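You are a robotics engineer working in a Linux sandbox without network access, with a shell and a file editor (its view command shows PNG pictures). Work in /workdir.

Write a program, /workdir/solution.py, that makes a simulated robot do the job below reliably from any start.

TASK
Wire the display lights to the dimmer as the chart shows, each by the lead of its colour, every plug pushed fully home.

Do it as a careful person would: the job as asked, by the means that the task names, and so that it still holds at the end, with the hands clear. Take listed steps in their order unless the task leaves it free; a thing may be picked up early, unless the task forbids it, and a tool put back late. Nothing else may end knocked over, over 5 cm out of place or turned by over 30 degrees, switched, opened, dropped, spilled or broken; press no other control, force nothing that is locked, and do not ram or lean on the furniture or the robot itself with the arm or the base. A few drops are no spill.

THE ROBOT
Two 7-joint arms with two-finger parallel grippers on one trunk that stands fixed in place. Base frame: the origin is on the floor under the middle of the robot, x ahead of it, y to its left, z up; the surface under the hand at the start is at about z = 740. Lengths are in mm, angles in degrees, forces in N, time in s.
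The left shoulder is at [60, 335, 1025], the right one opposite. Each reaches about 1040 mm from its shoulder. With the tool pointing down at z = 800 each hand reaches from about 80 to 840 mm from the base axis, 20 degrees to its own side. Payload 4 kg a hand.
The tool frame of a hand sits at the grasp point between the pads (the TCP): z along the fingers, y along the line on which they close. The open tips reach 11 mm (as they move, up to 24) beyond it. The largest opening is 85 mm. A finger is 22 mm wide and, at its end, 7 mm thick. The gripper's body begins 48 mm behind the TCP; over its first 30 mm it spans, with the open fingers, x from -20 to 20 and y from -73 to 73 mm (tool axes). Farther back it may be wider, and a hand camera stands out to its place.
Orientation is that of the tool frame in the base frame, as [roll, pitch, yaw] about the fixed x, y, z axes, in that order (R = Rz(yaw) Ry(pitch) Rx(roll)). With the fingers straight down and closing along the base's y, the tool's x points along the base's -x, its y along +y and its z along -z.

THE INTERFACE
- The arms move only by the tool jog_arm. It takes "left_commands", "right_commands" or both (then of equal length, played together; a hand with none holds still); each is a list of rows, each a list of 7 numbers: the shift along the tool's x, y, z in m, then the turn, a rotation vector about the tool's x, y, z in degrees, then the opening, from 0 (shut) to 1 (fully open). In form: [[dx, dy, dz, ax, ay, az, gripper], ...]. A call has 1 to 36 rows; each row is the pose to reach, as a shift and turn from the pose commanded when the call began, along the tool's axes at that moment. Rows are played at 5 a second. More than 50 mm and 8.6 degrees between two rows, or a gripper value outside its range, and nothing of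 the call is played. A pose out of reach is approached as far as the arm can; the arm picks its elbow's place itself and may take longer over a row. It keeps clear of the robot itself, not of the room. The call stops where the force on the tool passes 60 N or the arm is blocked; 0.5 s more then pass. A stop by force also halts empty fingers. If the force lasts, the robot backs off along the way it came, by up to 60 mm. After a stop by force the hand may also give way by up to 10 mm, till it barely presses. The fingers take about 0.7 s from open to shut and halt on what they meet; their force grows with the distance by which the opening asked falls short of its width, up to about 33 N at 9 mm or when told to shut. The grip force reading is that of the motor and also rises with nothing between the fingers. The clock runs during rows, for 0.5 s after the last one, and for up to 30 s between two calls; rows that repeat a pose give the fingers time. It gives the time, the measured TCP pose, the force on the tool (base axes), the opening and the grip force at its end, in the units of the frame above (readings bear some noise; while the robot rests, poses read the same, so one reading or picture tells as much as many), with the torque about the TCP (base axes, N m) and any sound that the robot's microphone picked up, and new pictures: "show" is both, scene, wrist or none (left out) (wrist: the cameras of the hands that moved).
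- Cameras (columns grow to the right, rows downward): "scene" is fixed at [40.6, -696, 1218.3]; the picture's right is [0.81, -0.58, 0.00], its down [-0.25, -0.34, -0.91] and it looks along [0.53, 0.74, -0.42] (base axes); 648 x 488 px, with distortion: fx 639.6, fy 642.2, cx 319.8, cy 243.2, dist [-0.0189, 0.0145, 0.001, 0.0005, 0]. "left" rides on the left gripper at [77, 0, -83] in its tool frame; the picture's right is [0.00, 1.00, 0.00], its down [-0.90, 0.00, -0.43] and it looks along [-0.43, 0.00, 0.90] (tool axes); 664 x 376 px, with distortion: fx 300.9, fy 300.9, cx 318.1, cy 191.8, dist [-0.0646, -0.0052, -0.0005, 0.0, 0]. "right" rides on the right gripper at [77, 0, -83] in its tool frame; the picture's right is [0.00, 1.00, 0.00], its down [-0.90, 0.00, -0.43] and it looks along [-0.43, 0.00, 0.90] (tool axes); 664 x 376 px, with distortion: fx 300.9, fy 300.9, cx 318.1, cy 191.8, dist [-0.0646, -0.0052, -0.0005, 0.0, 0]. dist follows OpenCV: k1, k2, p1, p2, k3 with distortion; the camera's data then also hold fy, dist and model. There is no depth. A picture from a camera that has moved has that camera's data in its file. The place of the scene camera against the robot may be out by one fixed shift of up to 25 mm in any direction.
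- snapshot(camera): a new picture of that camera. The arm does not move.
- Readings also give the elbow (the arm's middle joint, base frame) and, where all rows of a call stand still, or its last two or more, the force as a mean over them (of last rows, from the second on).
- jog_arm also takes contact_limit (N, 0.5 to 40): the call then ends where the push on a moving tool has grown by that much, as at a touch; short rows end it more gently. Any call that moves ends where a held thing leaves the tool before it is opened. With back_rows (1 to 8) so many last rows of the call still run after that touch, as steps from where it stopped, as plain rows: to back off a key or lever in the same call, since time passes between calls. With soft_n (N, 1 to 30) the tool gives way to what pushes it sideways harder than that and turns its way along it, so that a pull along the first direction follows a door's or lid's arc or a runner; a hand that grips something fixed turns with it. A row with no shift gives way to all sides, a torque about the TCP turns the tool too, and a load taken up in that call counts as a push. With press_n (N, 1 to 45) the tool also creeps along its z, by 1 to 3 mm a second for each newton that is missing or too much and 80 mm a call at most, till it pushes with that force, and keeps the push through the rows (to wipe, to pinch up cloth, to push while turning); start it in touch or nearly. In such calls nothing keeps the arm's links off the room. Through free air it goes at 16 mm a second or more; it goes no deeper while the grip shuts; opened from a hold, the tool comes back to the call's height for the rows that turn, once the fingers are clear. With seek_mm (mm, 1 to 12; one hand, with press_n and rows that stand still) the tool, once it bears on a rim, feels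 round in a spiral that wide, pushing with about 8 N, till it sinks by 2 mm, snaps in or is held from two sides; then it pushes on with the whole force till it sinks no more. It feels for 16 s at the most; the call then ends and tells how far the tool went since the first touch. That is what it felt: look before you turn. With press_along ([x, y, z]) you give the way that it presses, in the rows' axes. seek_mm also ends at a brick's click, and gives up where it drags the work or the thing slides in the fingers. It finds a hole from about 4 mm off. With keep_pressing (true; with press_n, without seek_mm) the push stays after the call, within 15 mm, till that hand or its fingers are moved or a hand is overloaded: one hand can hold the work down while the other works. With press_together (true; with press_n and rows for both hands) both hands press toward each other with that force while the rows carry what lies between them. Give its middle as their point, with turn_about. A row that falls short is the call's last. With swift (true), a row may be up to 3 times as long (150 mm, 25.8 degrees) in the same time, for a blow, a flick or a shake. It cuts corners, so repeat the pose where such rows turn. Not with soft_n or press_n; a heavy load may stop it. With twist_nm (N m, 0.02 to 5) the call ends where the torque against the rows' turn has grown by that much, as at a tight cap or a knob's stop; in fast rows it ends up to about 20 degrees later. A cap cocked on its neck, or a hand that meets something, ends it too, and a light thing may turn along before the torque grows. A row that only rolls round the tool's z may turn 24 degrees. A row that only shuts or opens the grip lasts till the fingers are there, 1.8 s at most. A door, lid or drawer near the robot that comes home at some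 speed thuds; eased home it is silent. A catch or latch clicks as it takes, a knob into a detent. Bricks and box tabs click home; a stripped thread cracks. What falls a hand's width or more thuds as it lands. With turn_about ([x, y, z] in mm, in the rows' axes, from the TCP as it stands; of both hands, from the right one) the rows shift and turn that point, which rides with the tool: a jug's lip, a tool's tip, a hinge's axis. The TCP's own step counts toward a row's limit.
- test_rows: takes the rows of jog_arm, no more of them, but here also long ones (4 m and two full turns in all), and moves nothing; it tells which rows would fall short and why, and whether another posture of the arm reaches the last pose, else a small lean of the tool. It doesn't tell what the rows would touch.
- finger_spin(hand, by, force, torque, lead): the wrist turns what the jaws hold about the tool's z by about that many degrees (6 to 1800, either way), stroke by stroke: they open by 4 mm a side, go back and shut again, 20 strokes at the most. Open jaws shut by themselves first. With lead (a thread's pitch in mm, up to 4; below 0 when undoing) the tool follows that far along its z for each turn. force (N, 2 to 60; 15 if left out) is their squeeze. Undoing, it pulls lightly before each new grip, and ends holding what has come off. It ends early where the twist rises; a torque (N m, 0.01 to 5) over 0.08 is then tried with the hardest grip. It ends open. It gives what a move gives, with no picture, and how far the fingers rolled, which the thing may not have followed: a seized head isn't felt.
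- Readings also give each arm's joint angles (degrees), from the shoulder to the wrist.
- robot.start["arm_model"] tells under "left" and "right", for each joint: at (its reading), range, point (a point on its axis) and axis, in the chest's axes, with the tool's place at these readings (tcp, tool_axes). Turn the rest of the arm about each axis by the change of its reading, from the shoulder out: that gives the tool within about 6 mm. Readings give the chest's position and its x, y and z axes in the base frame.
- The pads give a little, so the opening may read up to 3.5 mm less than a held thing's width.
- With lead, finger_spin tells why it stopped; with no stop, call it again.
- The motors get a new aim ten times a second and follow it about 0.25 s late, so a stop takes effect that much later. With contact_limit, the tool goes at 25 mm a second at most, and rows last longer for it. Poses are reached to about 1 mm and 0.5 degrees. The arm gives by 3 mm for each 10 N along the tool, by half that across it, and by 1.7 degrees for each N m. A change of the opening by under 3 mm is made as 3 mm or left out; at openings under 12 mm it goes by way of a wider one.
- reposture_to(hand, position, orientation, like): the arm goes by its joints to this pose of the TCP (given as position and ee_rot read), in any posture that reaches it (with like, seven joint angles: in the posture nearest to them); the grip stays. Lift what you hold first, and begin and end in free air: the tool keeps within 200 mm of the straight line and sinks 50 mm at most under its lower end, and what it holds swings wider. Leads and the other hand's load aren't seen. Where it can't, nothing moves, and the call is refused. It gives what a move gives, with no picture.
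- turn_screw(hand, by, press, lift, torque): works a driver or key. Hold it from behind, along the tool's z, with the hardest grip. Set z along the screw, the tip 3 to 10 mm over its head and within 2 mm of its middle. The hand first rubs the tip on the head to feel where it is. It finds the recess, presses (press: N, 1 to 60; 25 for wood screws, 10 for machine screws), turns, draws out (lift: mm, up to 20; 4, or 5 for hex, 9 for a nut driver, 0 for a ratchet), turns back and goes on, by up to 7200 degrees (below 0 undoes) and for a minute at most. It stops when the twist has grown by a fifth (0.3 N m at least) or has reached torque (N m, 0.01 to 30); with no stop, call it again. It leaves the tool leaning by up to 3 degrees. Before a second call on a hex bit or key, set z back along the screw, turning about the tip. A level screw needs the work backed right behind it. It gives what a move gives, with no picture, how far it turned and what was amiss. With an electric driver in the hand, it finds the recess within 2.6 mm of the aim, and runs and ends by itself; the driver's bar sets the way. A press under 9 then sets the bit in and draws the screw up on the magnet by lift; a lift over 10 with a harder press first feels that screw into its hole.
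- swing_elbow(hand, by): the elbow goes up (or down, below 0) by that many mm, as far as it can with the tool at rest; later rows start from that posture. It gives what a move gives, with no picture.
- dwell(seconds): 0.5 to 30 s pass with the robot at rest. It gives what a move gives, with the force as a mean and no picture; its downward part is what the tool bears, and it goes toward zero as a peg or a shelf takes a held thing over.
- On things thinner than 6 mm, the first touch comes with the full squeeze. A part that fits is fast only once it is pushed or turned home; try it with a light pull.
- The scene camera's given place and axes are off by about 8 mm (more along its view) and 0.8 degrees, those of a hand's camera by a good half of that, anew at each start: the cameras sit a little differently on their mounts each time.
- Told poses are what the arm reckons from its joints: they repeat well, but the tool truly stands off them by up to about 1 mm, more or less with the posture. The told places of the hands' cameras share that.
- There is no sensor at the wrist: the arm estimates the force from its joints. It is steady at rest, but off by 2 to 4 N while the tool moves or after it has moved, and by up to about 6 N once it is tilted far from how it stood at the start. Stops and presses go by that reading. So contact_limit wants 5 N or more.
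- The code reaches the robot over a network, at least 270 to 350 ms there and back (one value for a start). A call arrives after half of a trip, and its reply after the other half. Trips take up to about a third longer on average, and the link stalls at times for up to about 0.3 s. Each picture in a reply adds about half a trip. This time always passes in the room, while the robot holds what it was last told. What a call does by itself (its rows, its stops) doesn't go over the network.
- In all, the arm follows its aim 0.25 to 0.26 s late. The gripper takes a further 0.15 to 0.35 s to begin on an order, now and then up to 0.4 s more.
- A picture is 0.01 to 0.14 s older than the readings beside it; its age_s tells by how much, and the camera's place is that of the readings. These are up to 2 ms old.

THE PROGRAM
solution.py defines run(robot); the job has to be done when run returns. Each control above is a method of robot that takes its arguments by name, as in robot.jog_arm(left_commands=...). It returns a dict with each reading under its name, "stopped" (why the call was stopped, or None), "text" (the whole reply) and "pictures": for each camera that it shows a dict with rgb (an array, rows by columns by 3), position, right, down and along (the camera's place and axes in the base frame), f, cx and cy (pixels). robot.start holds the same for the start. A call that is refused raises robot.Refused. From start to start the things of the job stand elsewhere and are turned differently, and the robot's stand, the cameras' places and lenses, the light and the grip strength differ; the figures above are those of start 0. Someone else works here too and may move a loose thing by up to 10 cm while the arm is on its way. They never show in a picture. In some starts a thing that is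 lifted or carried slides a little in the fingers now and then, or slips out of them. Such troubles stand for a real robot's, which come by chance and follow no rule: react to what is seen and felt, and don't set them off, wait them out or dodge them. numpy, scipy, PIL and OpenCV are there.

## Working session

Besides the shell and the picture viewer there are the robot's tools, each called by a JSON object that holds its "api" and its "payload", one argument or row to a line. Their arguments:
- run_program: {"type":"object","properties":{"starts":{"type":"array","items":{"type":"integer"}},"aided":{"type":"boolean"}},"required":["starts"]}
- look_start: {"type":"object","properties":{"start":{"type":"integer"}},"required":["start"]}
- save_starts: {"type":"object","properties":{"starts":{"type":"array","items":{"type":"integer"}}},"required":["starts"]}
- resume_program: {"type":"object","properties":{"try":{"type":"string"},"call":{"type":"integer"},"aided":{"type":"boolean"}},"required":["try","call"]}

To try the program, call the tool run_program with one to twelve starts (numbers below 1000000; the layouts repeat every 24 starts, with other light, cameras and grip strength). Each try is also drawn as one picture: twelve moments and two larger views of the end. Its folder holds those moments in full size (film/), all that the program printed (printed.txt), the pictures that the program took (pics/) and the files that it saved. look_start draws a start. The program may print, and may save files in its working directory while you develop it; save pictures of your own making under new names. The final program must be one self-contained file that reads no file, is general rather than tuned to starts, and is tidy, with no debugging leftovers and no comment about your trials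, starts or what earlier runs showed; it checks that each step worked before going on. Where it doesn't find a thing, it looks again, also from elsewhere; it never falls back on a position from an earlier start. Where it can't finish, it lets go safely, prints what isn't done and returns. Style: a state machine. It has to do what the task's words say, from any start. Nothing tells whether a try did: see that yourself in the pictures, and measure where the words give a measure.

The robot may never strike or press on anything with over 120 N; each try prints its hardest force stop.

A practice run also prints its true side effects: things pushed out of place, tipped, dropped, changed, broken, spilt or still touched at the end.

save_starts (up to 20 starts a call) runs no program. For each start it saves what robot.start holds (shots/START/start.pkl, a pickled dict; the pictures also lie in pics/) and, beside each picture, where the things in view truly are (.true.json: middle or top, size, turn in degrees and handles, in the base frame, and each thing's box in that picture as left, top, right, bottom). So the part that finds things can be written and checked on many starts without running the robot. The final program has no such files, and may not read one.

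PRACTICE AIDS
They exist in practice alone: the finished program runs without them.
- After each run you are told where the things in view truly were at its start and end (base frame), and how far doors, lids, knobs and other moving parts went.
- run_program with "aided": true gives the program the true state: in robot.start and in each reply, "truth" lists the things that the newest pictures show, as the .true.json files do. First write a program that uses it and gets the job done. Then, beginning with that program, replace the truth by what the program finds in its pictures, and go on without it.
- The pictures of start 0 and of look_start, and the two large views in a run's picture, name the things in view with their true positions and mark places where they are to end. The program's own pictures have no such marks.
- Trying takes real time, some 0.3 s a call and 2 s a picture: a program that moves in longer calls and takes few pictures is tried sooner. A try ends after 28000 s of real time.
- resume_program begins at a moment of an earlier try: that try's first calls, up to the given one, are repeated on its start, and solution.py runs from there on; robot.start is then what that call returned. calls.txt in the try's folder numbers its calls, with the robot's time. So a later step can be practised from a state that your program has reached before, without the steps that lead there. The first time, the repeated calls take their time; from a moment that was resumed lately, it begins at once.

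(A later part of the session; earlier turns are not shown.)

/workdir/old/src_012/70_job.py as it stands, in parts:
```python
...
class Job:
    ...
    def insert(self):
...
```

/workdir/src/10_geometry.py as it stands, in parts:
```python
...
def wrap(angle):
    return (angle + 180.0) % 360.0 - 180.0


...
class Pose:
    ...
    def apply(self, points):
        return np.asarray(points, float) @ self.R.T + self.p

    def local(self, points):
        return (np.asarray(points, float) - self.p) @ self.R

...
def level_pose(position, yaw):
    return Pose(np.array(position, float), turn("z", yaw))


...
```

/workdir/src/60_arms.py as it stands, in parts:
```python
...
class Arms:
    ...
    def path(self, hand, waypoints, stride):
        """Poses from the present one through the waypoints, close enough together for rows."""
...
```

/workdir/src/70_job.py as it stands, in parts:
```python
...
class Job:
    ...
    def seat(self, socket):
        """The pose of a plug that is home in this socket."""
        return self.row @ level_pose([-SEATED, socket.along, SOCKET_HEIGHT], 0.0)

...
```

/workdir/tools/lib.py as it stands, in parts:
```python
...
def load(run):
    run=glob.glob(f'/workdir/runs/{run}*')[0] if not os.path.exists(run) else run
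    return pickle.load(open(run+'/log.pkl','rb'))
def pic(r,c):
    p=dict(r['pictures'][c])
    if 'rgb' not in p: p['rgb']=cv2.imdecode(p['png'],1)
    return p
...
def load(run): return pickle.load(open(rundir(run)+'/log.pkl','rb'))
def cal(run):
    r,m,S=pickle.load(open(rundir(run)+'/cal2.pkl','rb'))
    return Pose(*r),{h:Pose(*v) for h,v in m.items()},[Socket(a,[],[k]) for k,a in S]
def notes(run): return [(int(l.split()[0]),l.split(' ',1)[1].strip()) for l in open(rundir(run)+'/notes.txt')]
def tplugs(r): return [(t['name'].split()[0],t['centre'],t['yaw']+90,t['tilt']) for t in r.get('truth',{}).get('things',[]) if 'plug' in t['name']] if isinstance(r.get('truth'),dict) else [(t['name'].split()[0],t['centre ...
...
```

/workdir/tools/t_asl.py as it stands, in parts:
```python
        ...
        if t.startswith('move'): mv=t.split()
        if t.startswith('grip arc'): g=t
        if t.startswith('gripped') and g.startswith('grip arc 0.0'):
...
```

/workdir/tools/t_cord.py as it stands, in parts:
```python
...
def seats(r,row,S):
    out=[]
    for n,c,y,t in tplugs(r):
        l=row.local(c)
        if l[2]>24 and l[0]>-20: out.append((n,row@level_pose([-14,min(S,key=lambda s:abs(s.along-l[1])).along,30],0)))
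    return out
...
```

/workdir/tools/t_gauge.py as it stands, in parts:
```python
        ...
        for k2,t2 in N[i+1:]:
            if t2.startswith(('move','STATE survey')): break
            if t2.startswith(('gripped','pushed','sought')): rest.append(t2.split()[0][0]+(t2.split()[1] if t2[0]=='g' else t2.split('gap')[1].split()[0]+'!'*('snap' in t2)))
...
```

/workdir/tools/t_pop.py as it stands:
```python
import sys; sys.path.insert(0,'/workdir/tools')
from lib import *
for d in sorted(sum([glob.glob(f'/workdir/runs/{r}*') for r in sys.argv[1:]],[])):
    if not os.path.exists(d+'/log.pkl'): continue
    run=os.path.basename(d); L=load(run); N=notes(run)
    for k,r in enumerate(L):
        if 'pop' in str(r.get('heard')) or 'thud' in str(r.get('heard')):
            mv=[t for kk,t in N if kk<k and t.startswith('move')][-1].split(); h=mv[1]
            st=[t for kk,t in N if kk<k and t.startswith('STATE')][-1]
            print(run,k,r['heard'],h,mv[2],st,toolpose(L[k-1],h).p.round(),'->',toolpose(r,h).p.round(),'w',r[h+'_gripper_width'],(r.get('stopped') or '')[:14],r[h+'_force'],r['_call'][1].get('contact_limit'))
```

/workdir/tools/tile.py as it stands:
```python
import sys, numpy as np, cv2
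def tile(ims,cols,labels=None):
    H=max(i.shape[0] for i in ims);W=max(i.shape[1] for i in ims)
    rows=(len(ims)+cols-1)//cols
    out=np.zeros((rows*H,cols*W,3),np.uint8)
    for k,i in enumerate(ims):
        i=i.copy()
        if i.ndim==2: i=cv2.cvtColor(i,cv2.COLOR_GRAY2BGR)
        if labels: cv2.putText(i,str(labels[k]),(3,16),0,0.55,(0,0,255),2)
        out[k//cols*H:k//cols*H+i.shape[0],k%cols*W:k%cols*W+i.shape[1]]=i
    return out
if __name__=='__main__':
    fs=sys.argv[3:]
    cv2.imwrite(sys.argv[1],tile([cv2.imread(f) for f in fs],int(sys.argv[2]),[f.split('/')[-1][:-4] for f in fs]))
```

```bash
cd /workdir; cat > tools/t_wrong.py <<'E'
# cord holds on a lead that is home at one end: where the hold is against that seat, and whether a plug popped
import sys; sys.path.insert(0,'/workdir/tools')
from lib import *
from t_cord import seats
import re
for d in sorted(sum([glob.glob(f'/workdir/runs/{r}*') for r in sys.argv[1:]],[])):
    if not os.path.exists(d+'/log.pkl'): continue
    run=os.path.basename(d); L=load(run); N=notes(run); row,m,S=cal(run)
    for i,(k,t) in enumerate(N):
        if not t.startswith('grip arc') or float(t.split()[2])==0: continue
        mv=[tt for kk,tt in N[:i] if tt.startswith('move')][-1].split(); h,c=mv[1],mv[2]
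        k0=[kk for kk,tt in N[:i] if tt.startswith('plugs')][-1]
        own=[p for cc,p in seats(L[k0],row,S) if cc==c]
        if not own: continue
        seen=[tt for kk,tt in N[:i] if tt.startswith('seen')][-1]
        v=[float(x) for x in re.findall(r'-?\d+\.?\d*',seen.replace('float64',''))]
        pose=level_pose(v[1:4],v[4]); seat=own[0]
        way=seat.apply([-30,0,0])-pose.p; ang=wrap(np.degrees(np.arctan2(way[1],way[0]))-pose.yaw)
        end=([kk for kk,tt in N[i:] if tt=='STATE survey']+[len(L)-1])[0]
        pop=any('pop' in str(r.get('heard')) for r in L[k:end+1])
        lo=[p for cc,p,_,_ in tplugs(L[k0]) if cc==c and np.linalg.norm(np.array(p)-seat.p)>8]
        if np.hypot(*way[:2])<200: print(run,k,c,'arc',t.split()[2],'at',seat.local(pose.p)[:2].round(),'d %.0f ang %.0f'%(np.hypot(*way[:2]),ang),'loose',[seat.local(np.array(p))[:2].round().tolist() for p in lo],'POP'*pop)
E
cd tools; timeout 560 python t_wrong.py 017 018 019 021 029 031 2>&1 | tail -50; cd ..; python tools/t_pop.py 017 018 019 021 029 031 | cut -c1-200 | tail -30
```

```text
017_start0 128 blue arc 72.0 at [-152. -109.] d 164 ang -66 loose [[-181.0, -44.0]] 
017_start0 191 yellow arc 76.0 at [-108.  -15.] d 80 ang 40 loose [[-28.0, -68.0]] 
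017_start0 205 yellow arc 36.0 at [ -73. -182.] d 187 ang 70 loose [[-29.0, -177.0]] 
017_start1 223 black arc 36.0 at [-101. -113.] d 134 ang 142 loose [[-99.0, -149.0]] 
017_start19 220 blue arc 124.0 at [-69. -83.] d 92 ang 75 loose [[0.0, -24.0]] POP
017_start19 259 black arc 76.0 at [-159.  -21.] d 131 ang -21 loose [[-101.0, 15.0]] 
017_start2 122 black arc 40.0 at [-133. -117.] d 156 ang -64 loose [[-167.0, -68.0]] 
017_start21 186 yellow arc 224.0 at [-86. 187.] d 195 ang -75 loose [[-4.0, 18.0]] 
017_start21 197 yellow arc 252.0 at [-103.  185.] d 199 ang -91 loose [[-4.0, 19.0]] 
017_start21 212 yellow arc 120.0 at [-123.   47.] d 104 ang -25 loose [[-35.0, 75.0]] 
017_start21 223 yellow arc 48.0 at [-56.   8.] d 27 ang 5 loose [[-32.0, 78.0]] POP
017_start3 112 red arc 36.0 at [-208.   53.] d 186 ang 92 loose [[-221.0, 17.0]] 
018_start15 144 black arc 126.0 at [-101. -158.] d 173 ang 26 loose [[-85.0, -38.0]] 
018_start21 196 yellow arc 36.0 at [-153.  144.] d 189 ang -19 loose [[-122.0, 132.0]] 
018_start6 215 yellow arc 36.0 at [-167.  -34.] d 141 ang -41 loose [[-163.0, -36.0]] 
018_start6 361 yellow arc 36.0 at [-213.  -25.] d 184 ang -14 loose [[-181.0, -36.0]] 
018_start9 198 red arc 58.0 at [-183.   74.] d 170 ang -5 loose [[-142.0, 51.0]] 
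019_start28 125 red arc 214.0 at [-147.  107.] d 158 ang 66 loose [[-148.0, -72.0]] 
019_start29 85 blue arc 84.0 at [-176.  -78.] d 165 ang -62 loose [[-158.0, 3.0]] 
019_start35 83 yellow arc 48.0 at [-46.  96.] d 98 ang -48 loose [[-8.0, 68.0]] 
019_start35 93 yellow arc 108.0 at [-98. 125.] d 142 ang -41 loose [[-7.0, 68.0]] 
019_start35 109 yellow arc 36.0 at [-43. 105.] d 106 ang -69 loose [[-10.0, 97.0]] 
019_start36 117 red arc 36.0 at [-144.   33.] d 119 ang -18 loose [[-109.0, 29.0]] 
019_start37 150 red arc 60.0 at [-181.  -97.] d 179 ang -87 loose [[-203.0, -35.0]] 
019_start41 129 yellow arc 36.0 at [-58. 165.] d 168 ang -122 loose [[-58.0, 167.0]] 
019_start41 206 yellow arc 40.0 at [-168.  -43.] d 145 ang -94 loose [[-200.0, 13.0]] 
021_start52 143 blue arc 44.0 at [-150.   28.] d 123 ang -137 loose [[-173.0, 64.0]] 
021_start54 137 yellow arc 36.0 at [-28.  25.] d 25 ang -80 loose [[-25.0, 24.0]] 
021_start54 154 yellow arc 54.0 at [-76.  41.] d 62 ang -18 loose [[-28.0, 17.0]] 
021_start68 75 blue arc 38.0 at [-115.  -92.] d 125 ang 20 loose [[-73.0, -71.0]] 
029_start37 196 red arc 38.0 at [-142.  -62.] d 128 ang -147 loose [[-298.0, 0.0]] 
031_start148 86 blue arc 36.0 at [-100.  -14.] d 72 ang -31 loose [[-72.0, 9.0]] 
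031_start148 132 yellow arc 42.0 at [-51.   8.] d 23 ang 28 loose [[-8.0, 9.0]] POP
031_start148 232 red arc 72.0 at [-180.   50.] d 158 ang 49 loose [[-139.0, -11.0]] 
031_start159 323 black arc 36.0 at [-54.  33.] d 41 ang -85 loose [[-22.0, 53.0]] 
031_start159 334 black arc 48.0 at [-64.  28.] d 44 ang -69 loose [[-22.0, 53.0]] 
031_start159 369 black arc 106.0 at [-61.  -3.] d 31 ang 9 loose [[9.0, -36.0]] 
031_start159 379 black arc 168.0 at [-122.   90.] d 128 ang 22 loose [[9.0, -36.0]] 
031_start159 417 black arc 90.0 at [-172.   37.] d 147 ang 30 loose [[22.0, -53.0]] 
031_start165 118 blue arc 36.0 at [-66. -78.] d 86 ang 63 loose [[-30.0, -78.0]] 
031_start166 131 blue arc 38.0 at [-73. -20.] d 47 ang -31 loose [[-21.0, -28.0]] POP
031_start166 305 yellow arc 60.0 at [-216.   60.] d 195 ang 3 loose [[-160.0, 70.0]] 
031_start166 354 blue arc 56.0 at [-80. -40.] d 64 ang -17 loose [[-14.0, -20.0]] 
031_start166 366 blue arc 72.0 at [-92. -18.] d 65 ang -16 loose [[-26.0, 15.0]] 
017_start15 114 thud left red STATE carry [499. 169. 845.] -> [ 499. -130.  845.] w 11.8  [1.8, 1.0, 1.4] 14.0
017_start19 222 pop right blue STATE lift [ 566. -161.  766.] -> [ 533. -153.  798.] w 2.7  [1.1, -0.3, -1.6] 14.0
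017_start19 229 thud right blue STATE release [506. 107. 890.] -> [507. 107. 964.] w 70.0  [-2.0, -1.2, 0.9] None
017_start21 71 thud left yellow STATE release [574.  26. 766.] -> [574.  26. 766.] w 70.0  [-0.7, -0.9, -1.8] None
017_start21 227 pop right yellow STATE lay_down [ 647. -115.  765.] -> [ 641. -118.  765.] w 2.0 stopped in row [-3.2, -0.2, 0.1] 14.0
017_start21 271 thud left yellow STATE survey [ 495. -174.  965.] -> [ 532.   66. 1016.] w 85.2  [0.7, -1.6, -1.2] None
031_start146 116 thud right yellow STATE carry [449. 248. 846.] -> [ 344. -266.  846.] w 16.0  [2.9, 2.5, 0.6] 14.0
031_start148 136 pop left yellow STATE lay_down [595. -60. 767.] -> [499. -52. 766.] w 1.9  [-2.1, -0.5, 1.5] 14.0
031_start159 216 pop left black STATE lay_down [540.  47. 773.] -> [528.  60. 776.] w 12.2 stopped in row [0.0, -2.3, 1.5] 14.0
031_start166 133 pop left blue STATE lift [536. -35. 766.] -> [499. -58. 798.] w 1.9  [-1.5, -0.6, -1.3] 14.0
```

```bash
cd /workdir; python tools/brief.py 031_start159 031_start166 031_start148 | cut -c1-230; cat tools/pick.py; cat tools/t_seq.py
```

```text
== 031_start159
23 l yel 569,79,-112 s-4 R L-20 >s-4 p0 t0 L h-0.8 w16.8 lay [548 43] -100
52 r yel 511,93,-98 s-4 I-320 TILT(z2.2 p0 r87 L0.0 I) >s-4 p0 t0 I h0.1 w11.9 | r yel 512,93,-98 s-4 I-320 | l yel 511,92,-103 s16 L-15 H-320 >s16 p0 t0 H h4.5 GIVEUP
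91 r yel 574,71,-64 s-4 R L-320 >s-4 p0 t0 L h0.1 w17.1 lay [542 20] -63
106 l yel 574,-10,-73 s-4 R L-320 >s-4 p1 t4 L h-0.6 w16.8 lay [548 -39] -72
206 l bla 546,53,57 s-4 I181 >s-4 p0 t124 I h0.5 w12.2 lay [430 110] 57
 INSP blue True None
235 RESEAT >s-4 p8 t197 P h-0.2 w0.0 GIVEUP
245 RESEAT >s-4 p0 t0 P h-0.0 w16.1 P gap-0.1 off[0.1 0.5 0. ] P gap-0.8 off[ 0.8 0.4 -1.9]
256 l blu 506,26,30 arc108 L20 >arc88 p5 t137 L h5.7 GIVEUP
266 r blu 511,36,45 arc96 L20 >arc76 p0 t19 L h10.1 GIVEUP
276 l blu 588,87,-137 s10 L20 A R L20 | l blu 554,74,31 arc36 L20 >arc36 p0 t12 L h10.0 GIVEUP
287 l blu 589,87,-134 s16 L10 A R L20 | r blu 587,88,26 s-18 L10 R L20 >s-14 p0 t8 L h-0.2 w16.1 lay [431 150] 26
304 l blu 441,143,62 s-4 I20 | l blu 443,144,-135 s-16 C20 | l blu 439,144,51 s-30 A C20 >arc36 p0 t0 L h2.2 w0.0 GIVEUP
318 l bla 543,23,30 arc36 L181 >arc36 p0 t0 L h6.1 GIVEUP
330 r bla 532,18,25 arc48 L181 >arc48 p0 t24 L h-0.0 w3.1 lay [450 -50] 29
364 l bla 526,-28,-36 arc96 L181 | l bla 536,-14,-8 arc96 L181 >arc106 p0 t50 L h6.2 GIVEUP
375 l bla 476,81,-59 arc168 L181 >arc168 p0 t0 L h2.3 w3.1 lay [470 -90] 68
390 r bla 557,-37,142 s-4 L-15 R L181 UNSEEN GIVEUP
398 l bla 502,-19,-27 s-4 I181 UNSEEN GIVEUP
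405 r bla 501,-16,139 s10 L181 UNSEEN GIVEUP
413 l bla 423,26,-45 arc90 L181 >arc90 p0 t0 L h0.4 w3.1 lay [430 110] -70
427 r bla 501,-19,-79 s16 L181 >s16 p0 t102 L h1.2 w11.9 lay [410 -50] -79
442 l bla 494,-18,-78 s-9 I181 >s-9 p0 t0 I h-0.1 w11.9 lay [491 250] -10
== 031_start166
23 l blu 575,-165,73 s-9 R L20 >s-9 p0 t0 L h-0.3 w16.8 lay [ 547 -114 ] 70
53 l yel 582,34,-122 s4 L-15 R L-20 >s4 p0 t0 L h0.8 w16.8 lay [547  7] -100
83 r yel 519,-39,102 s-4 I-320 | r yel 519,-44,-84 s-30 C-320 | r yel 519,-42,-85 s-4 I-320 >s-9 p0 t15 I h0.8 w16.1 P gap5.1 off[-5.1 0.  0.2] P gap-12.4 off[12.4 -0.2 -3.3] lay [ 489 -370 ] 0
126 l blu 509,-66,24 arc78 L320 | l blu 525,-52,56 arc58 L320 >arc38 p0 t0 L h-0.1 w2.4 lay [469 -30] 15
 INSP blue True None
151 RESEAT >s-4 p0 t83 P h-0.0 w0.0 GIVEUP
161 l blu 544,-66,16 arc36 L20 >arc36 p0 t0 L h8.6 GIVEUP
229 r yel 448,-219,180 s-9 I-320 TILT(z4.3 p8 r89 L10.0 I) >s-9 p0 t22 I h0.6 w12.0 | r yel 442,-217,178 s-9 L10 I-320 >s-16 p0 t0 C h-0.1 | r yel 440,-220,180 s-4 C-320 >s-9 p0 t15 L h0.1 w12.0 lay [ 409 -310 ] 69
259 l yel 408,-312,69 s16 L-15 H-320 >s16 p0 t0 H h-0.5 w12.0 TAKEN 18.0 lay [449 30] 0
300 r yel 434,3,21 s-4 I-320 | r yel 379,-10,-21 arc60 L-320 >arc60 p0 t0 L h0.5 w3.1 lay [409 90] -96
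316 r yel 414,89,-89 s-4 I-320 TILT(z2.3 p-0 r88 L0.0 I) >s-4 p0 t0 I h0.1 w12.0 | r yel 414,89,-90 s-4 I-320 | l yel 417,81,-77 s16 L-15 H-320 >s16 p0 t0 H h0.5 w12.0 TAKEN 16.1 P gap-2.8 SNAP
350 l blu 514,-68,31 arc36 L320 >arc56 p0 t43 L h1.9 w0.0 GIVEUP
361 l blu 555,-24,24 s-9 I320 | l blu 503,-48,32 arc72 L320 >arc72 p0 t0 L h-0.1 w2.9 lay [449 70] -43
402 RESEAT >s-4 p0 t0 P h-0.0 w16.1 P gap-0.8 off[ 0.8 -0.1 1.1] P gap-5.1 off[ 5.1 -0.3 0.2]
== 031_start148
23 l blu 626,-43,95 s-4 L-15 R L20 >s-4 p0 t0 L h-0.3 w17.1 lay [597 -5] 97
52 l yel 623,38,-71 s-4 R L-20 >s-4 p0 t0 L h0.1 w17.1 lay [597 70] -69
81 l blu 574,-23,35 s-4 I320 | l blu 545,-44,38 arc36 L320 >arc36 p0 t0 L h0.5 w3.1 lay [539 150] -93
128 l yel 591,-63,-54 arc42 L-320 >arc42 p0 t11 L h-0.1 w1.9 lay [539 -70] -25
 INSP yellow True None
153 RESEAT >s-4 p0 t0 P h-0.2 w0.0 GIVEUP
164 l yel 620,-81,-44 s-4 L10 I-20 >s-4 p0 t0 L h-0.9 w17.1 lay [ 591 -101 ] -44
227 r red 507,-1,-54 s-4 I-180 | r red 466,60,-68 arc72 L-180 >arc72 p0 t108 L h1.8 w2.8 lay [479 -50] 68
242 r red 504,-49,52 s-4 I-180 TILT(z2.1 p-0 r30 L0.0 I) >s-4 p0 t0 I h-0.2 w12.1 P gap9.2 off[-9.2 0.6 0.6] S gap-1.7 SNAP
# pick.py RUN cols name name ...   -> view/a.png
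import sys,glob,os,json
from PIL import Image,ImageDraw
run=sys.argv[1]; cols=int(sys.argv[2])
fs=[glob.glob(f'/workdir/runs/{run}/pics/{n}*.png')[0] for n in sys.argv[3:]]
w=1600//cols;h=w*376//664
S=Image.new('RGB',(w*cols,h*((len(fs)+cols-1)//cols)))
for i,f in enumerate(fs):
    im=Image.open(f).convert('RGB').resize((w,h),Image.LANCZOS); ImageDraw.Draw(im).text((3,3),os.path.basename(f)[:-4],fill=(0,255,0)); S.paste(im,(w*(i%cols),h*(i//cols)))
S.save('/workdir/view/a.png')
exec(open('/workdir/tools/lib.py').read())
for d in sorted(sum([glob.glob('/workdir/runs/%s_*'%a) for a in sys.argv[1:]],[])):
    run=os.path.basename(d); N=notes(run); seq={}; col=None
    for k,t in N:
        w=t.split()
        if w[0]=='move': col=w[2]
        if w[0]=='grip':
            roll=float(w[w.index('roll')+1]); arc=float(w[2]); pur=w[w.index('for')+1]
            seq.setdefault(col if pur!='PRESS' else 'press',[]).append('R' if roll else 'c' if arc else {'INSERT':'I','LAY':'L','COMB':'o','HAND_OVER':'H','PRESS':'P'}[pur])
        if t in('STATE withdraw',): seq[col].append('!')
        if t in('STATE realign',): seq[col].append('~')
        if t in('STATE give_up_grasp',): seq.setdefault(col,[]).append('x')
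        if t=='STATE lay_down' and seq[col][-1] in 'IH': seq[col].append('v')
    print(run,' '.join('%s:%-10s'%(c[:3],''.join(s)) for c,s in sorted(seq.items())))
```

```bash
cd /workdir; cat > tools/t_view.py <<'E'
# t_view.py RUN cols k[lr] ... : logged pictures at these calls (nearest earlier call with that hand's picture)
import sys; sys.path.insert(0,'/workdir/tools')
from lib import *
L=load(sys.argv[1]); ims=[]
for a in sys.argv[3:]:
    k=int(a[:-1]); h={'l':'left','r':'right'}[a[-1]]
    while h not in L[k]['pictures']: k+=1
    im=pic(L[k],h)['rgb'][...,::-1].copy(); cv2.putText(im,f'{k}{a[-1]}',(5,20),0,0.6,(0,255,0),2); ims.append(im)
cv2.imwrite('/workdir/view/a.png',tile(ims,int(sys.argv[2])))
E
python tools/t_view.py 031_start159 3 206l 256l 276l 304l 318l 364l 390r 427r 442l; grep -n "" runs/031_start159/notes.txt | sed -n '/^[0-9]*:427 /,$p' | cut -c1-180 | tail -32
```

```text
456:427 move right black [501. -19.] -79 arc 0.0 shift 16.0 lean 0.0 roll 0.0 I about 0.0 pin 0 trod 83 for LAY 181
457:429 seen 4 [([501.7, -18.7, 746.0], -78.3, 0.88)]
458:429 STATE descend
459:431 grip arc 0.0 shift 16.0 lean 0.0 roll 0.0 pin 0 trod 102 for LAY short 1.2
460:431 STATE grip
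461:432 gripped 11.9
462:432 STATE lift
463:433 STATE lay_down
464:433 lay 11.9 None
465:433 place [410. -50. 746.] -79
466:436 STATE release
467:441 STATE survey
468:442 buried {} 2
469:442 plugs bla 494,-18,-78 0.81
470:442 STATE choose
471:442 STATE approach
472:442 move left black [494. -18.] -78 arc 0.0 shift -9.0 lean 0.0 roll 0.0 I about 0.0 pin 0 trod 0 for INSERT 181
473:444 seen 4 [([495.6, -19.6, 746.0], -78.3, 0.75)]
474:444 STATE gauge
475:447 gauged 3 black [495.57, -19.56, 746.0] -78.25 Tilt(ahead=0.0, rise=0.0, pitch=0.0, roll=0.0) Tilt(ahead=0.0, rise=0.0, pitch=0.0, roll=np.float64(0.0)) 0.0 INSERT
476:447 STATE descend
477:449 grip arc 0.0 shift -9.0 lean 0.0 roll 0.0 pin 0 trod 0 for INSERT short -0.1
478:449 STATE grip
479:450 gripped 11.9
480:450 STATE lift
481:451 STATE carry
482:455 STATE lay_down
483:455 lay 11.9 None
484:455 place [491. 250. 746.] -10
485:458 STATE release
486:463 STATE survey
487:463 STATE finish
```

View /workdir/view/a.png

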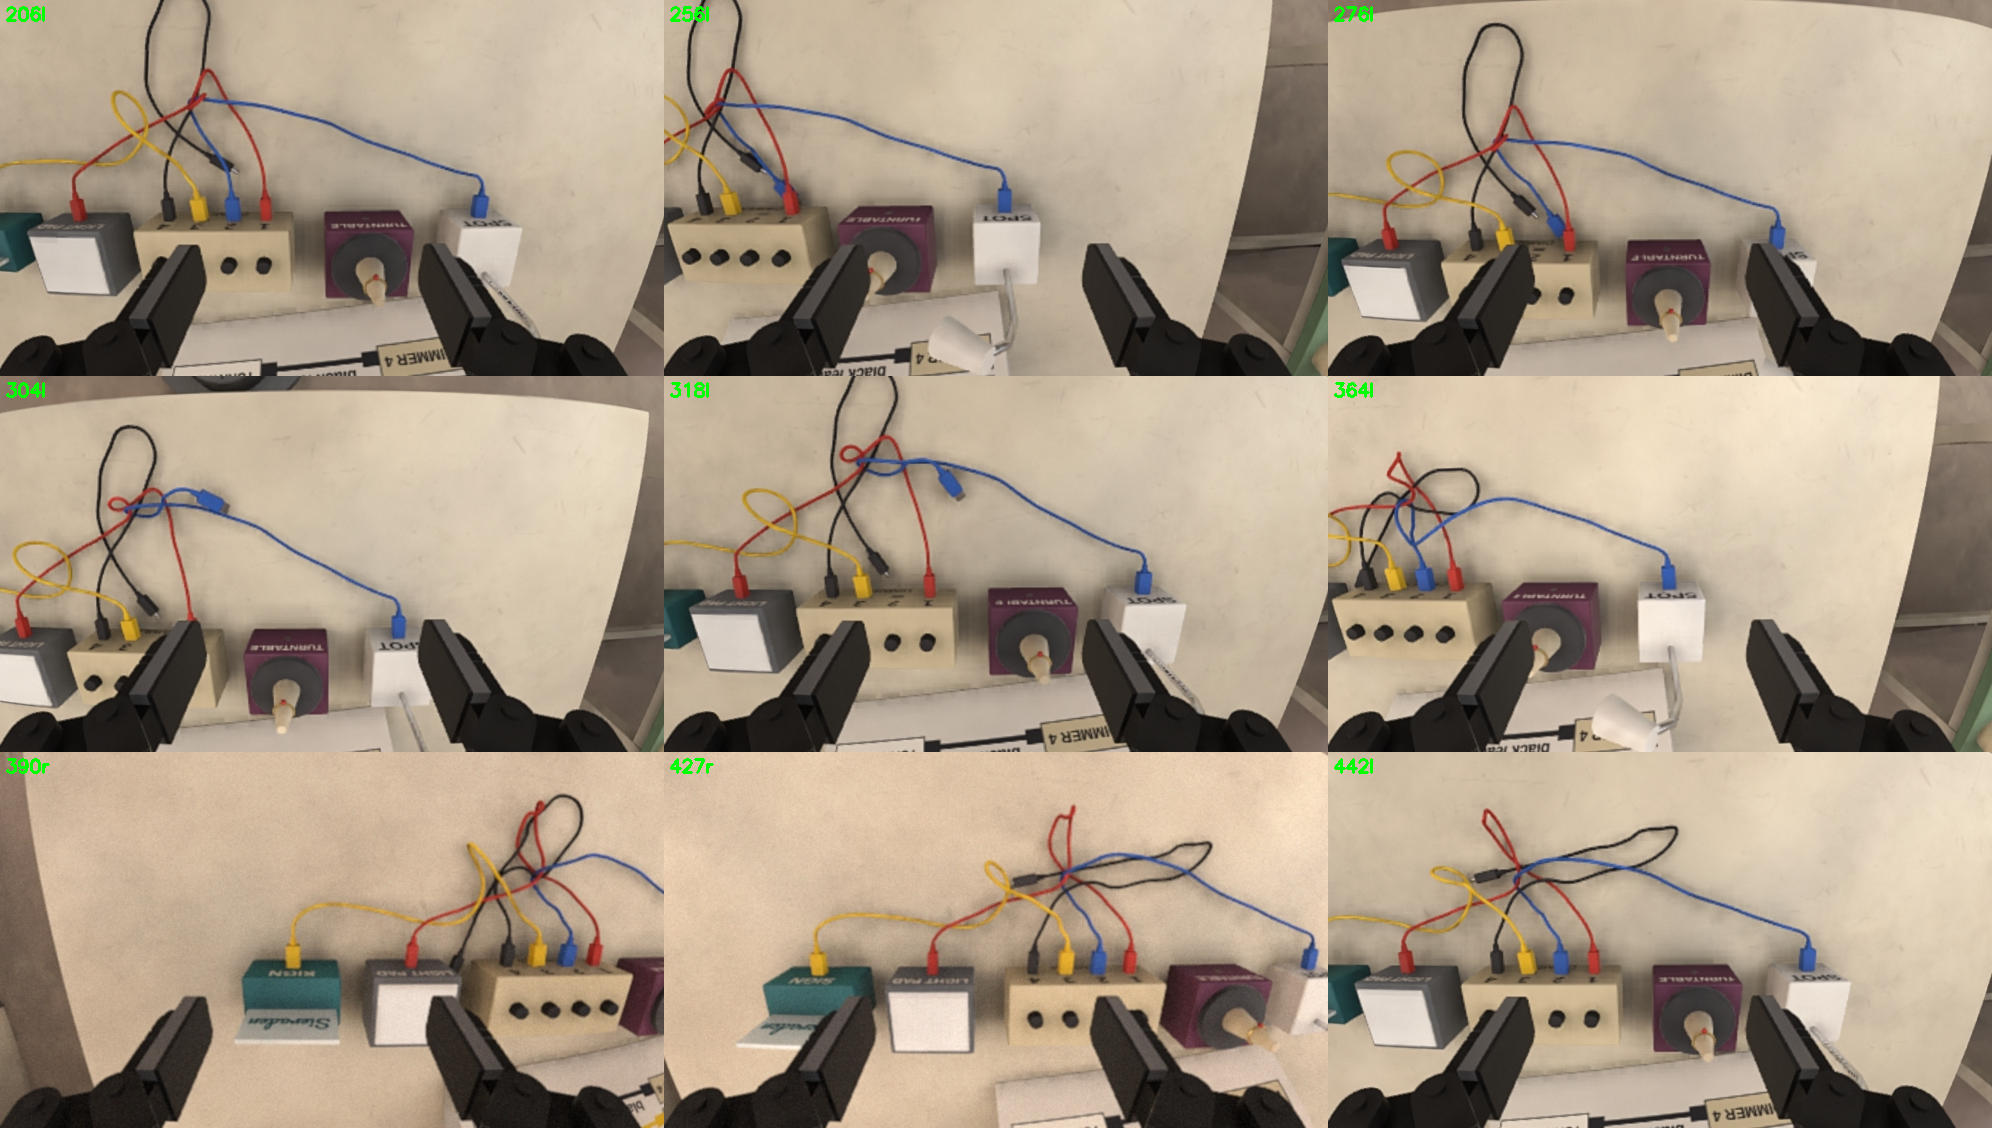

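```bash
cd /workdir; cat tools/t_trace.py; awk '$1>=83 && $1<=126' runs/031_start166/notes.txt | grep -v STATE | cut -c1-220; python tools/t_trace.py 031_start166:96:116 | cut -c1-220
```

```text
# true plug (nearest of colour to the TCP) in the tool's axes, call by call
import sys; sys.path.insert(0,'/workdir/tools')
from lib import *
def trace(run,a,b,col=None):
    L=load(run); N=notes(run)
    t=[t for k,t in N if t.startswith('move') and k<=a][-1]; hand=t.split()[1]; col=col or t.split()[2]; print(run,t)
    for k in range(a,b+1):
        r=L[k]; T=toolpose(r,hand); P=[p for p in tplugs(r) if p[0]==col]
        s=' '.join(t[6:] for kk,t in N if kk==k-1 and t.startswith('STATE'))
        if not P: print(k,s,'-'); continue
        p=min(P,key=lambda p:np.linalg.norm(np.array(p[1])-T.p))
        print(k,'%-9s'%s,'tcp',T.p.round(),'yaw %.0f'%tool_yaw(T),'in tool',T.local(p[1]).round(1),'dyaw %.1f tilt %.1f'%(wrap(p[2]-tool_yaw(T)),p[3]),'w',r[hand+'_gripper_width'],(r.get('stopped') or '')[:18],r.get('heard') or '')
if __name__=='__main__':
    for spec in sys.argv[1:]:
        run,a,b=spec.split(':'); trace(run,int(a),int(b))
83 buried {} 2
83 plugs red 464,133,-92 0.79 red 412,137,-96 0.79 blu 562,-66,-167 0.68! yel 519,-38,101 0.83! bla 417,-27,83 0.91 bla 366,-20,81 0.90
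83 move right yellow [519. -39.] 102 arc 0.0 shift -4.0 lean 0.0 roll 0.0 I about 0.0 pin 0 trod 25 for INSERT -320
85 seen 7 [([519.0, -43.6, 746.0], -84.4, 0.79)]
85 move right yellow [519. -44.] -84 arc 0.0 shift -30.0 lean 0.0 roll 0.0 I about 0.0 pin 0 trod 0 for COMB -320
87 seen 7 [([519.2, -42.1, 746.0], -85.2, 0.81)]
87 move right yellow [519. -42.] -85 arc 0.0 shift -4.0 lean 0.0 roll 0.0 I about 0.0 pin 0 trod 12 for INSERT -320
88 seen 7 [([519.0, -44.6, 746.0], -86.1, 0.84)]
90 gauged 2 yellow [518.95, -44.61, 746.0] -86.13 Tilt(ahead=0.0, rise=0.0, pitch=0.0, roll=0.0) Tilt(ahead=0.0, rise=0.0, pitch=0.0, roll=np.float64(0.0)) 0.0 INSERT
92 grip arc 0.0 shift -9.0 lean 0.0 roll 0.0 pin 0 trod 15 for INSERT short 0.8
93 gripped 16.1
99 pushed 28.0 gap 5.1 off [-5.1  0.   0.2] [] stopped in row 14 (right hand) [1.4, 1.0, -0.7]
100 pushed 40.0 gap -12.4 off [12.4 -0.2 -3.3] [] stopped in row 21 (right hand) [-2.3, 0.1, 1.0]
102 lay 16.1 None
102 place [ 489. -370.  746.] 0
110 buried {} 2
110 plugs red 464,133,-93 0.81 red 412,138,-95 0.80 blu 570,-58,160 0.76! yel 523,-370,-29 0.76 bla 366,-20,82 0.92 bla 417,-28,83 0.90
110 move left red [464. 133.] -93 arc 0.0 shift -4.0 lean 0.0 roll 0.0 I about 0.0 pin 0 trod 0 for INSERT 60
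112 seen 7 [([464.2, 134.7, 746.0], -93.0, 0.91)]
115 gauged 3 red [464.25, 134.67, 746.0] -93.0 Tilt(ahead=0.0, rise=0.0, pitch=0.0, roll=0.0) Tilt(ahead=0.0, rise=0.0, pitch=0.0, roll=np.float64(0.0)) 0.0 INSERT
117 grip arc 0.0 shift -4.0 lean 0.0 roll 0.0 pin 0 trod 0 for INSERT short 0.6
118 gripped 12.0
123 pushed 28.0 gap 0.5 off [-0.5  0.1  0.3] ['snap'] stopped in row 15 (left hand): [-4.1, 1.5, 0.0]
126 buried {} 2
126 plugs red 356,99,-112 0.82 blu 569,-57,160 0.77! yel 524,-370,-29 0.76 bla 417,-26,83 0.92 bla 366,-20,81 0.91
126 move left blue [509. -66.] 24 arc 78.0 shift 0.0 lean 0.0 roll 0.0 I about 0.0 pin 0 trod 0 for LAY 320
031_start166 move right yellow [519. -42.] -85 arc 0.0 shift -4.0 lean 0.0 roll 0.0 I about 0.0 pin 0 trod 12 for INSERT -320
96           tcp [ 500. -371.  849.] yaw -0 in tool [-7.4  0.4 25. ] dyaw 0.0 tilt 87.0 w 16.1  
97 align     tcp [ 568. -370.  794.] yaw -0 in tool [-7.9  0.1 25.1] dyaw 0.0 tilt 87.0 w 16.1  
98           tcp [ 569. -371.  793.] yaw -0 in tool [-7.1 -0.2 25.2] dyaw 0.0 tilt 87.0 w 16.1  
99 push      tcp [ 581. -370.  794.] yaw 0 in tool [-7.   0.2 24.6] dyaw -0.1 tilt 86.0 w 16.1 stopped in row 14  
100           tcp [ 598. -371.  790.] yaw 0 in tool [10.1 -0.2 22.9] dyaw -0.1 tilt 85.0 w 16.1 stopped in row 21  
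101 withdraw  tcp [ 569. -370.  790.] yaw 0 in tool [10.  -0.6 22.7] dyaw -0.1 tilt 85.0 w 16.1  
102           tcp [ 499. -371.  845.] yaw 0 in tool [ 9.7 -0.4 22. ] dyaw -0.1 tilt 85.0 w 16.1  
103 lay_down  tcp [ 485. -370.  808.] yaw 0 in tool [ 9.8  0.5 23. ] dyaw -0.2 tilt 76.0 w 16.1  
104           tcp [ 484. -370.  773.] yaw 0 in tool [10.2 -0.4 22.1] dyaw -0.1 tilt 76.0 w 16.1  
105 release   tcp [ 485. -370.  773.] yaw 0 in tool [ 6.9  5.6 28.8] dyaw -33.1 tilt 90.0 w 70.3  
106           tcp [ 490. -370.  798.] yaw 0 in tool [ 7.4  5.4 54.3] dyaw -33.1 tilt 90.0 w 70.3  
107           tcp [ 499. -370.  841.] yaw 0 in tool [-10.1   4.3  92.1] dyaw -57.2 tilt 78.0 w 70.3  
108           tcp [ 511. -370.  895.] yaw 0 in tool [-37.2   3.9 144.8] dyaw -25.2 tilt 90.0 w 70.3  
109           tcp [ 517. -370.  965.] yaw 0 in tool [ -0.4   5.4 218.6] dyaw -25.2 tilt 90.0 w 70.3  
110 survey    tcp [ 477. -265. 1016.] yaw 0 in tool [ -81.4 -101.3  260.9] dyaw -25.1 tilt 90.0 w 85.2  
111 choose approach tcp [ 330. -440. 1030.] yaw -20 in tool [-152.1  132.6  283.5] dyaw -5.1 tilt 90.0 w 85.2  
112           tcp [ 330. -440. 1030.] yaw -20 in tool [-152.3  132.8  283. ] dyaw -5.1 tilt 90.0 w 85.2  
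113 gauge     tcp [ 330. -440. 1030.] yaw -20 in tool [-152.2  132.7  283. ] dyaw -5.1 tilt 90.0 w 85.2  
114           tcp [ 330. -440. 1030.] yaw -20 in tool [-152.3  133.   282.9] dyaw -5.1 tilt 90.0 w 85.2  
115           tcp [ 330. -440. 1030.] yaw -20 in tool [-152.2  133.   282.9] dyaw -5.1 tilt 90.0 w 85.2  
116 descend   tcp [ 330. -440. 1030.] yaw -20 in tool [-152.2  133.   282.9] dyaw -5.1 tilt 90.0 w 85.2  
```

```bash
cd /workdir; python - <<'E'
import glob,re,os,collections
import numpy as np
first=[];
for f in sorted(glob.glob('runs/0[123]*/notes.txt')):
    if f<'runs/017': continue
    N=[l.split(' ',1) for l in open(f)]; pur=None
    for i,(k,t) in enumerate(N):
        if t.startswith('grip '): pur=t.split()[t.split().index('for')+1]
        if t.startswith('pushed 28') and pur!='PRESS':
            g=float(t.split()[3])
            if 'snap' in t: first.append(g); continue
            nx=N[i+1][1]
            if nx.startswith('pushed'): print(f[5:-10],k,g,'->',nx.split()[3],'SNAP'*('snap' in nx))
print(len(first),np.percentile(first,[0,5,50,95,100]))
E
```

```text
017_start10 57 2.6 -> -1.8 SNAP
017_start13 117 3.5 -> -4.1 SNAP
017_start15 31 1.8 -> -3.2 SNAP
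017_start16 172 2.0 -> -3.2 SNAP
017_start19 211 2.1 -> -1.0 SNAP
018_start1 33 5.4 -> -4.5 
018_start19 33 6.4 -> -1.8 
018_start3 111 3.0 -> 2.2 SNAP
018_start6 307 1.6 -> -1.2 
019_start28 74 1.4 -> -1.1 SNAP
019_start46 222 5.6 -> 0.7 
019_start46 263 3.7 -> 1.0 
019_start46 288 5.8 -> -2.6 SNAP
020_start10 33 5.1 -> -8.5 
020_start10 38 -7.3 -> -7.8 
020_start10 80 2.6 -> -0.2 SNAP
020_start12 33 6.2 -> 3.1 
020_start12 37 3.6 -> -0.2 SNAP
020_start12 56 5.1 -> -0.7 SNAP
020_start12 70 4.9 -> 2.6 
020_start14 89 3.4 -> 1.6 
020_start14 93 3.4 -> 0.4 
020_start2 52 7.0 -> 2.0 SNAP
020_start2 71 5.5 -> 3.4 
020_start2 92 7.0 -> 5.6 
020_start5 33 5.6 -> -7.8 
020_start5 38 -6.9 -> -7.2 
020_start5 79 5.4 -> -0.5 SNAP
020_start7 69 5.1 -> 3.7 
020_start7 73 4.4 -> -2.6 
021_start48 46 4.0 -> -1.0 SNAP
021_start51 140 4.9 -> -2.0 SNAP
021_start54 47 6.2 -> -0.8 SNAP
021_start57 47 5.7 -> 1.5 
021_start57 51 3.0 -> -4.0 
021_start57 153 4.5 -> -3.7 
021_start57 157 -8.3 -> -9.0 
021_start67 48 4.9 -> 3.3 
021_start67 52 5.2 -> 3.8 
021_start67 80 3.7 -> -3.3 
021_start67 105 2.5 -> -3.8 
021_start67 109 -7.1 -> -7.6 
021_start67 134 3.0 -> -4.5 
021_start67 138 -7.7 -> -8.3 
021_start67 163 4.7 -> 2.2 
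021_start67 167 -0.4 -> -8.1 
021_start67 192 3.3 -> -3.4 
021_start67 196 -7.1 -> -7.5 
021_start67 222 6.4 -> -3.9 
021_start67 226 -7.3 -> -7.6 
021_start67 251 5.3 -> -4.2 
021_start67 255 -7.1 -> -7.9 
021_start67 280 4.2 -> -4.0 
021_start67 284 -7.1 -> -7.7 
021_start68 158 3.4 -> -0.9 SNAP
021_start70 118 5.7 -> -6.1 
021_start70 122 -7.1 -> -8.1 
021_start70 233 6.4 -> -8.0 
021_start70 321 5.2 -> -5.0 
022_start75 97 4.4 -> -7.1 SNAP
022_start76 121 6.4 -> 3.7 
022_start76 125 5.7 -> -2.0 
022_start78 107 6.5 -> -0.8 
022_start90 59 5.3 -> -8.0 
022_start90 123 3.6 -> -8.4 
022_start91 83 3.5 -> 1.0 
022_start91 87 1.5 -> -4.0 
022_start92 79 3.8 -> 1.6 
022_start92 83 4.1 -> 0.1 
022_start92 122 4.8 -> -1.6 
022_start94 120 5.5 -> 2.6 
022_start94 124 5.7 -> -3.8 
023_start72 65 5.3 -> -7.3 
023_start77 37 5.2 -> -6.1 SNAP
023_start79 37 4.7 -> 1.9 
023_start79 41 4.2 -> -5.6 SNAP
023_start80 47 5.3 -> -3.3 
024_start81 69 2.4 -> -2.7 SNAP
024_start84 91 2.6 -> -5.2 SNAP
024_start85 55 3.0 -> -2.9 SNAP
024_start86 90 -0.6 -> -5.9 SNAP
029_start99 122 6.9 -> -12.6 
030_start151 50 4.2 -> -0.7 SNAP
030_start152 77 4.4 -> 3.8 
030_start154 35 5.0 -> -2.9 SNAP
030_start156 35 5.1 -> -7.6 
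030_start156 108 -9.6 -> -10.1 
030_start158 51 5.7 -> 3.2 
030_start160 35 3.3 -> 2.0 
031_start166 99 5.1 -> -12.4 
031_start167 65 2.8 -> -0.2 SNAP
638 [-4.3 -1.6 -0.1  1.6  5.2]
```

```bash
cd /workdir; grep -E "^[0-9]+ (plugs|move|buried)" runs/031_start159/notes.txt | awk '$1<=206' | cut -c1-170 | sed 's/ arc 0.0 shift//; s/lean.*pin/pin/' ; python tools/t_view.py 031_start159 3 23l 52r 91r 121l 136l 151l 168l 188l 206l
```

```text
23 buried {'red': 1, 'black': 1} 2
23 plugs red 499,208,-88 0.83 red 549,210,-94 0.73 blu 413,53,111 0.85 blu 462,73,111 0.83 yel 569,79,-112 0.86! yel 520,96,-110 0.83! bla 508,-48,97 0.85 bla 458,-56,97 
23 move left yellow [569.  79.] -112 -4.0 pin 0 trod 0 for LAY -20
37 buried {'red': 1, 'black': 1} 2
37 plugs red 551,209,-88 0.84 red 498,208,-88 0.78 blu 412,54,111 0.86 blu 461,74,111 0.84 yel 546,40,-101 0.84! yel 519,96,-110 0.84! bla 507,-47,98 0.85 bla 457,-56,97 
37 move left yellow [546.  41.] -102 -4.0 pin 0 trod 0 for INSERT -20
52 buried {'red': 1, 'blue': 1} 2
52 plugs red 550,209,-90 0.81 red 503,210,-92 0.74 blu 413,54,111 0.85 blu 461,73,112 0.81 yel 510,93,-98 0.71! bla 507,-47,98 0.84 bla 457,-56,100 0.79
52 move right yellow [511.  93.] -98 -4.0 pin 0 trod 0 for INSERT -320
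62 move right yellow [512.  93.] -98 -4.0 pin 0 trod 0 for INSERT -320
63 move left yellow [511.  92.] -103 16.0 pin 0 trod 0 for HAND_OVER -320
76 buried {'red': 1, 'black': 1} 2
76 plugs red 551,209,-89 0.83 red 499,207,-88 0.75 blu 413,54,111 0.86 blu 463,73,112 0.78 yel 513,91,-94 0.81! bla 508,-48,96 0.83 bla 455,-55,96 0.83
76 move left red [551. 209.] -90 -4.0 pin 0 trod 0 for INSERT 60
91 buried {'red': 3, 'blue': 1} 2
91 plugs red 510,169,-37 0.77 blu 413,54,112 0.84 blu 460,72,112 0.84 yel 574,70,-64 0.84! bla 455,-55,95 0.83 bla 508,-48,96 0.82
91 move right yellow [574.  71.] -64 -4.0 pin 0 trod 0 for LAY -320
106 buried {'blue': 1} 2
106 plugs red 537,216,29 0.82 blu 414,54,110 0.82 blu 461,72,112 0.81 yel 573,-9,-73 0.81! bla 455,-55,96 0.84 bla 508,-48,96 0.81
106 move left yellow [574. -10.] -73 -4.0 pin 0 trod 0 for LAY -320
120 buried {'blue': 1, 'black': 1} 2
120 plugs red 538,218,30 0.82 blu 410,53,109 0.84 blu 458,74,101 0.80 yel 550,-40,-78 0.79! bla 456,-54,94 0.86 bla 490,-52,105 0.83
120 move right yellow [550. -41.] -78 -4.0 pin 0 trod 0 for INSERT -320
136 buried {'black': 1, 'blue': 1} 2
136 plugs red 540,221,42 0.79 blu 409,54,111 0.87 blu 454,70,107 0.83 bla 456,-49,94 0.77 bla 493,-52,106 0.75
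136 move right blue [455.  70.] 108 -4.0 pin 0 trod 0 for INSERT 20
152 buried {'black': 2} 2
152 plugs red 541,221,42 0.77 blu 408,53,112 0.85 bla 456,-54,94 0.81 bla 490,-52,106 0.75
152 move left black [457. -55.] 95 -4.0 pin 0 trod 55 for INSERT -60
168 buried {'black': 1, 'blue': 1} 2
168 plugs red 541,221,41 0.78 blu 408,53,112 0.85 bla 485,-13,133 0.88
168 move left red [541. 221.] 42 -4.0 pin 0 trod 0 for INSERT -180
184 buried {'black': 2} 2
184 plugs blu 404,54,117 0.85 bla 486,-12,136 0.88
184 move left blue [404.  55.] 117 -4.0 pin 0 trod 0 for INSERT 320
206 buried {} 2
206 plugs bla 545,53,57 0.74
206 move left black [546.  53.] 57 -4.0 pin 1 trod 95 for INSERT 181
```

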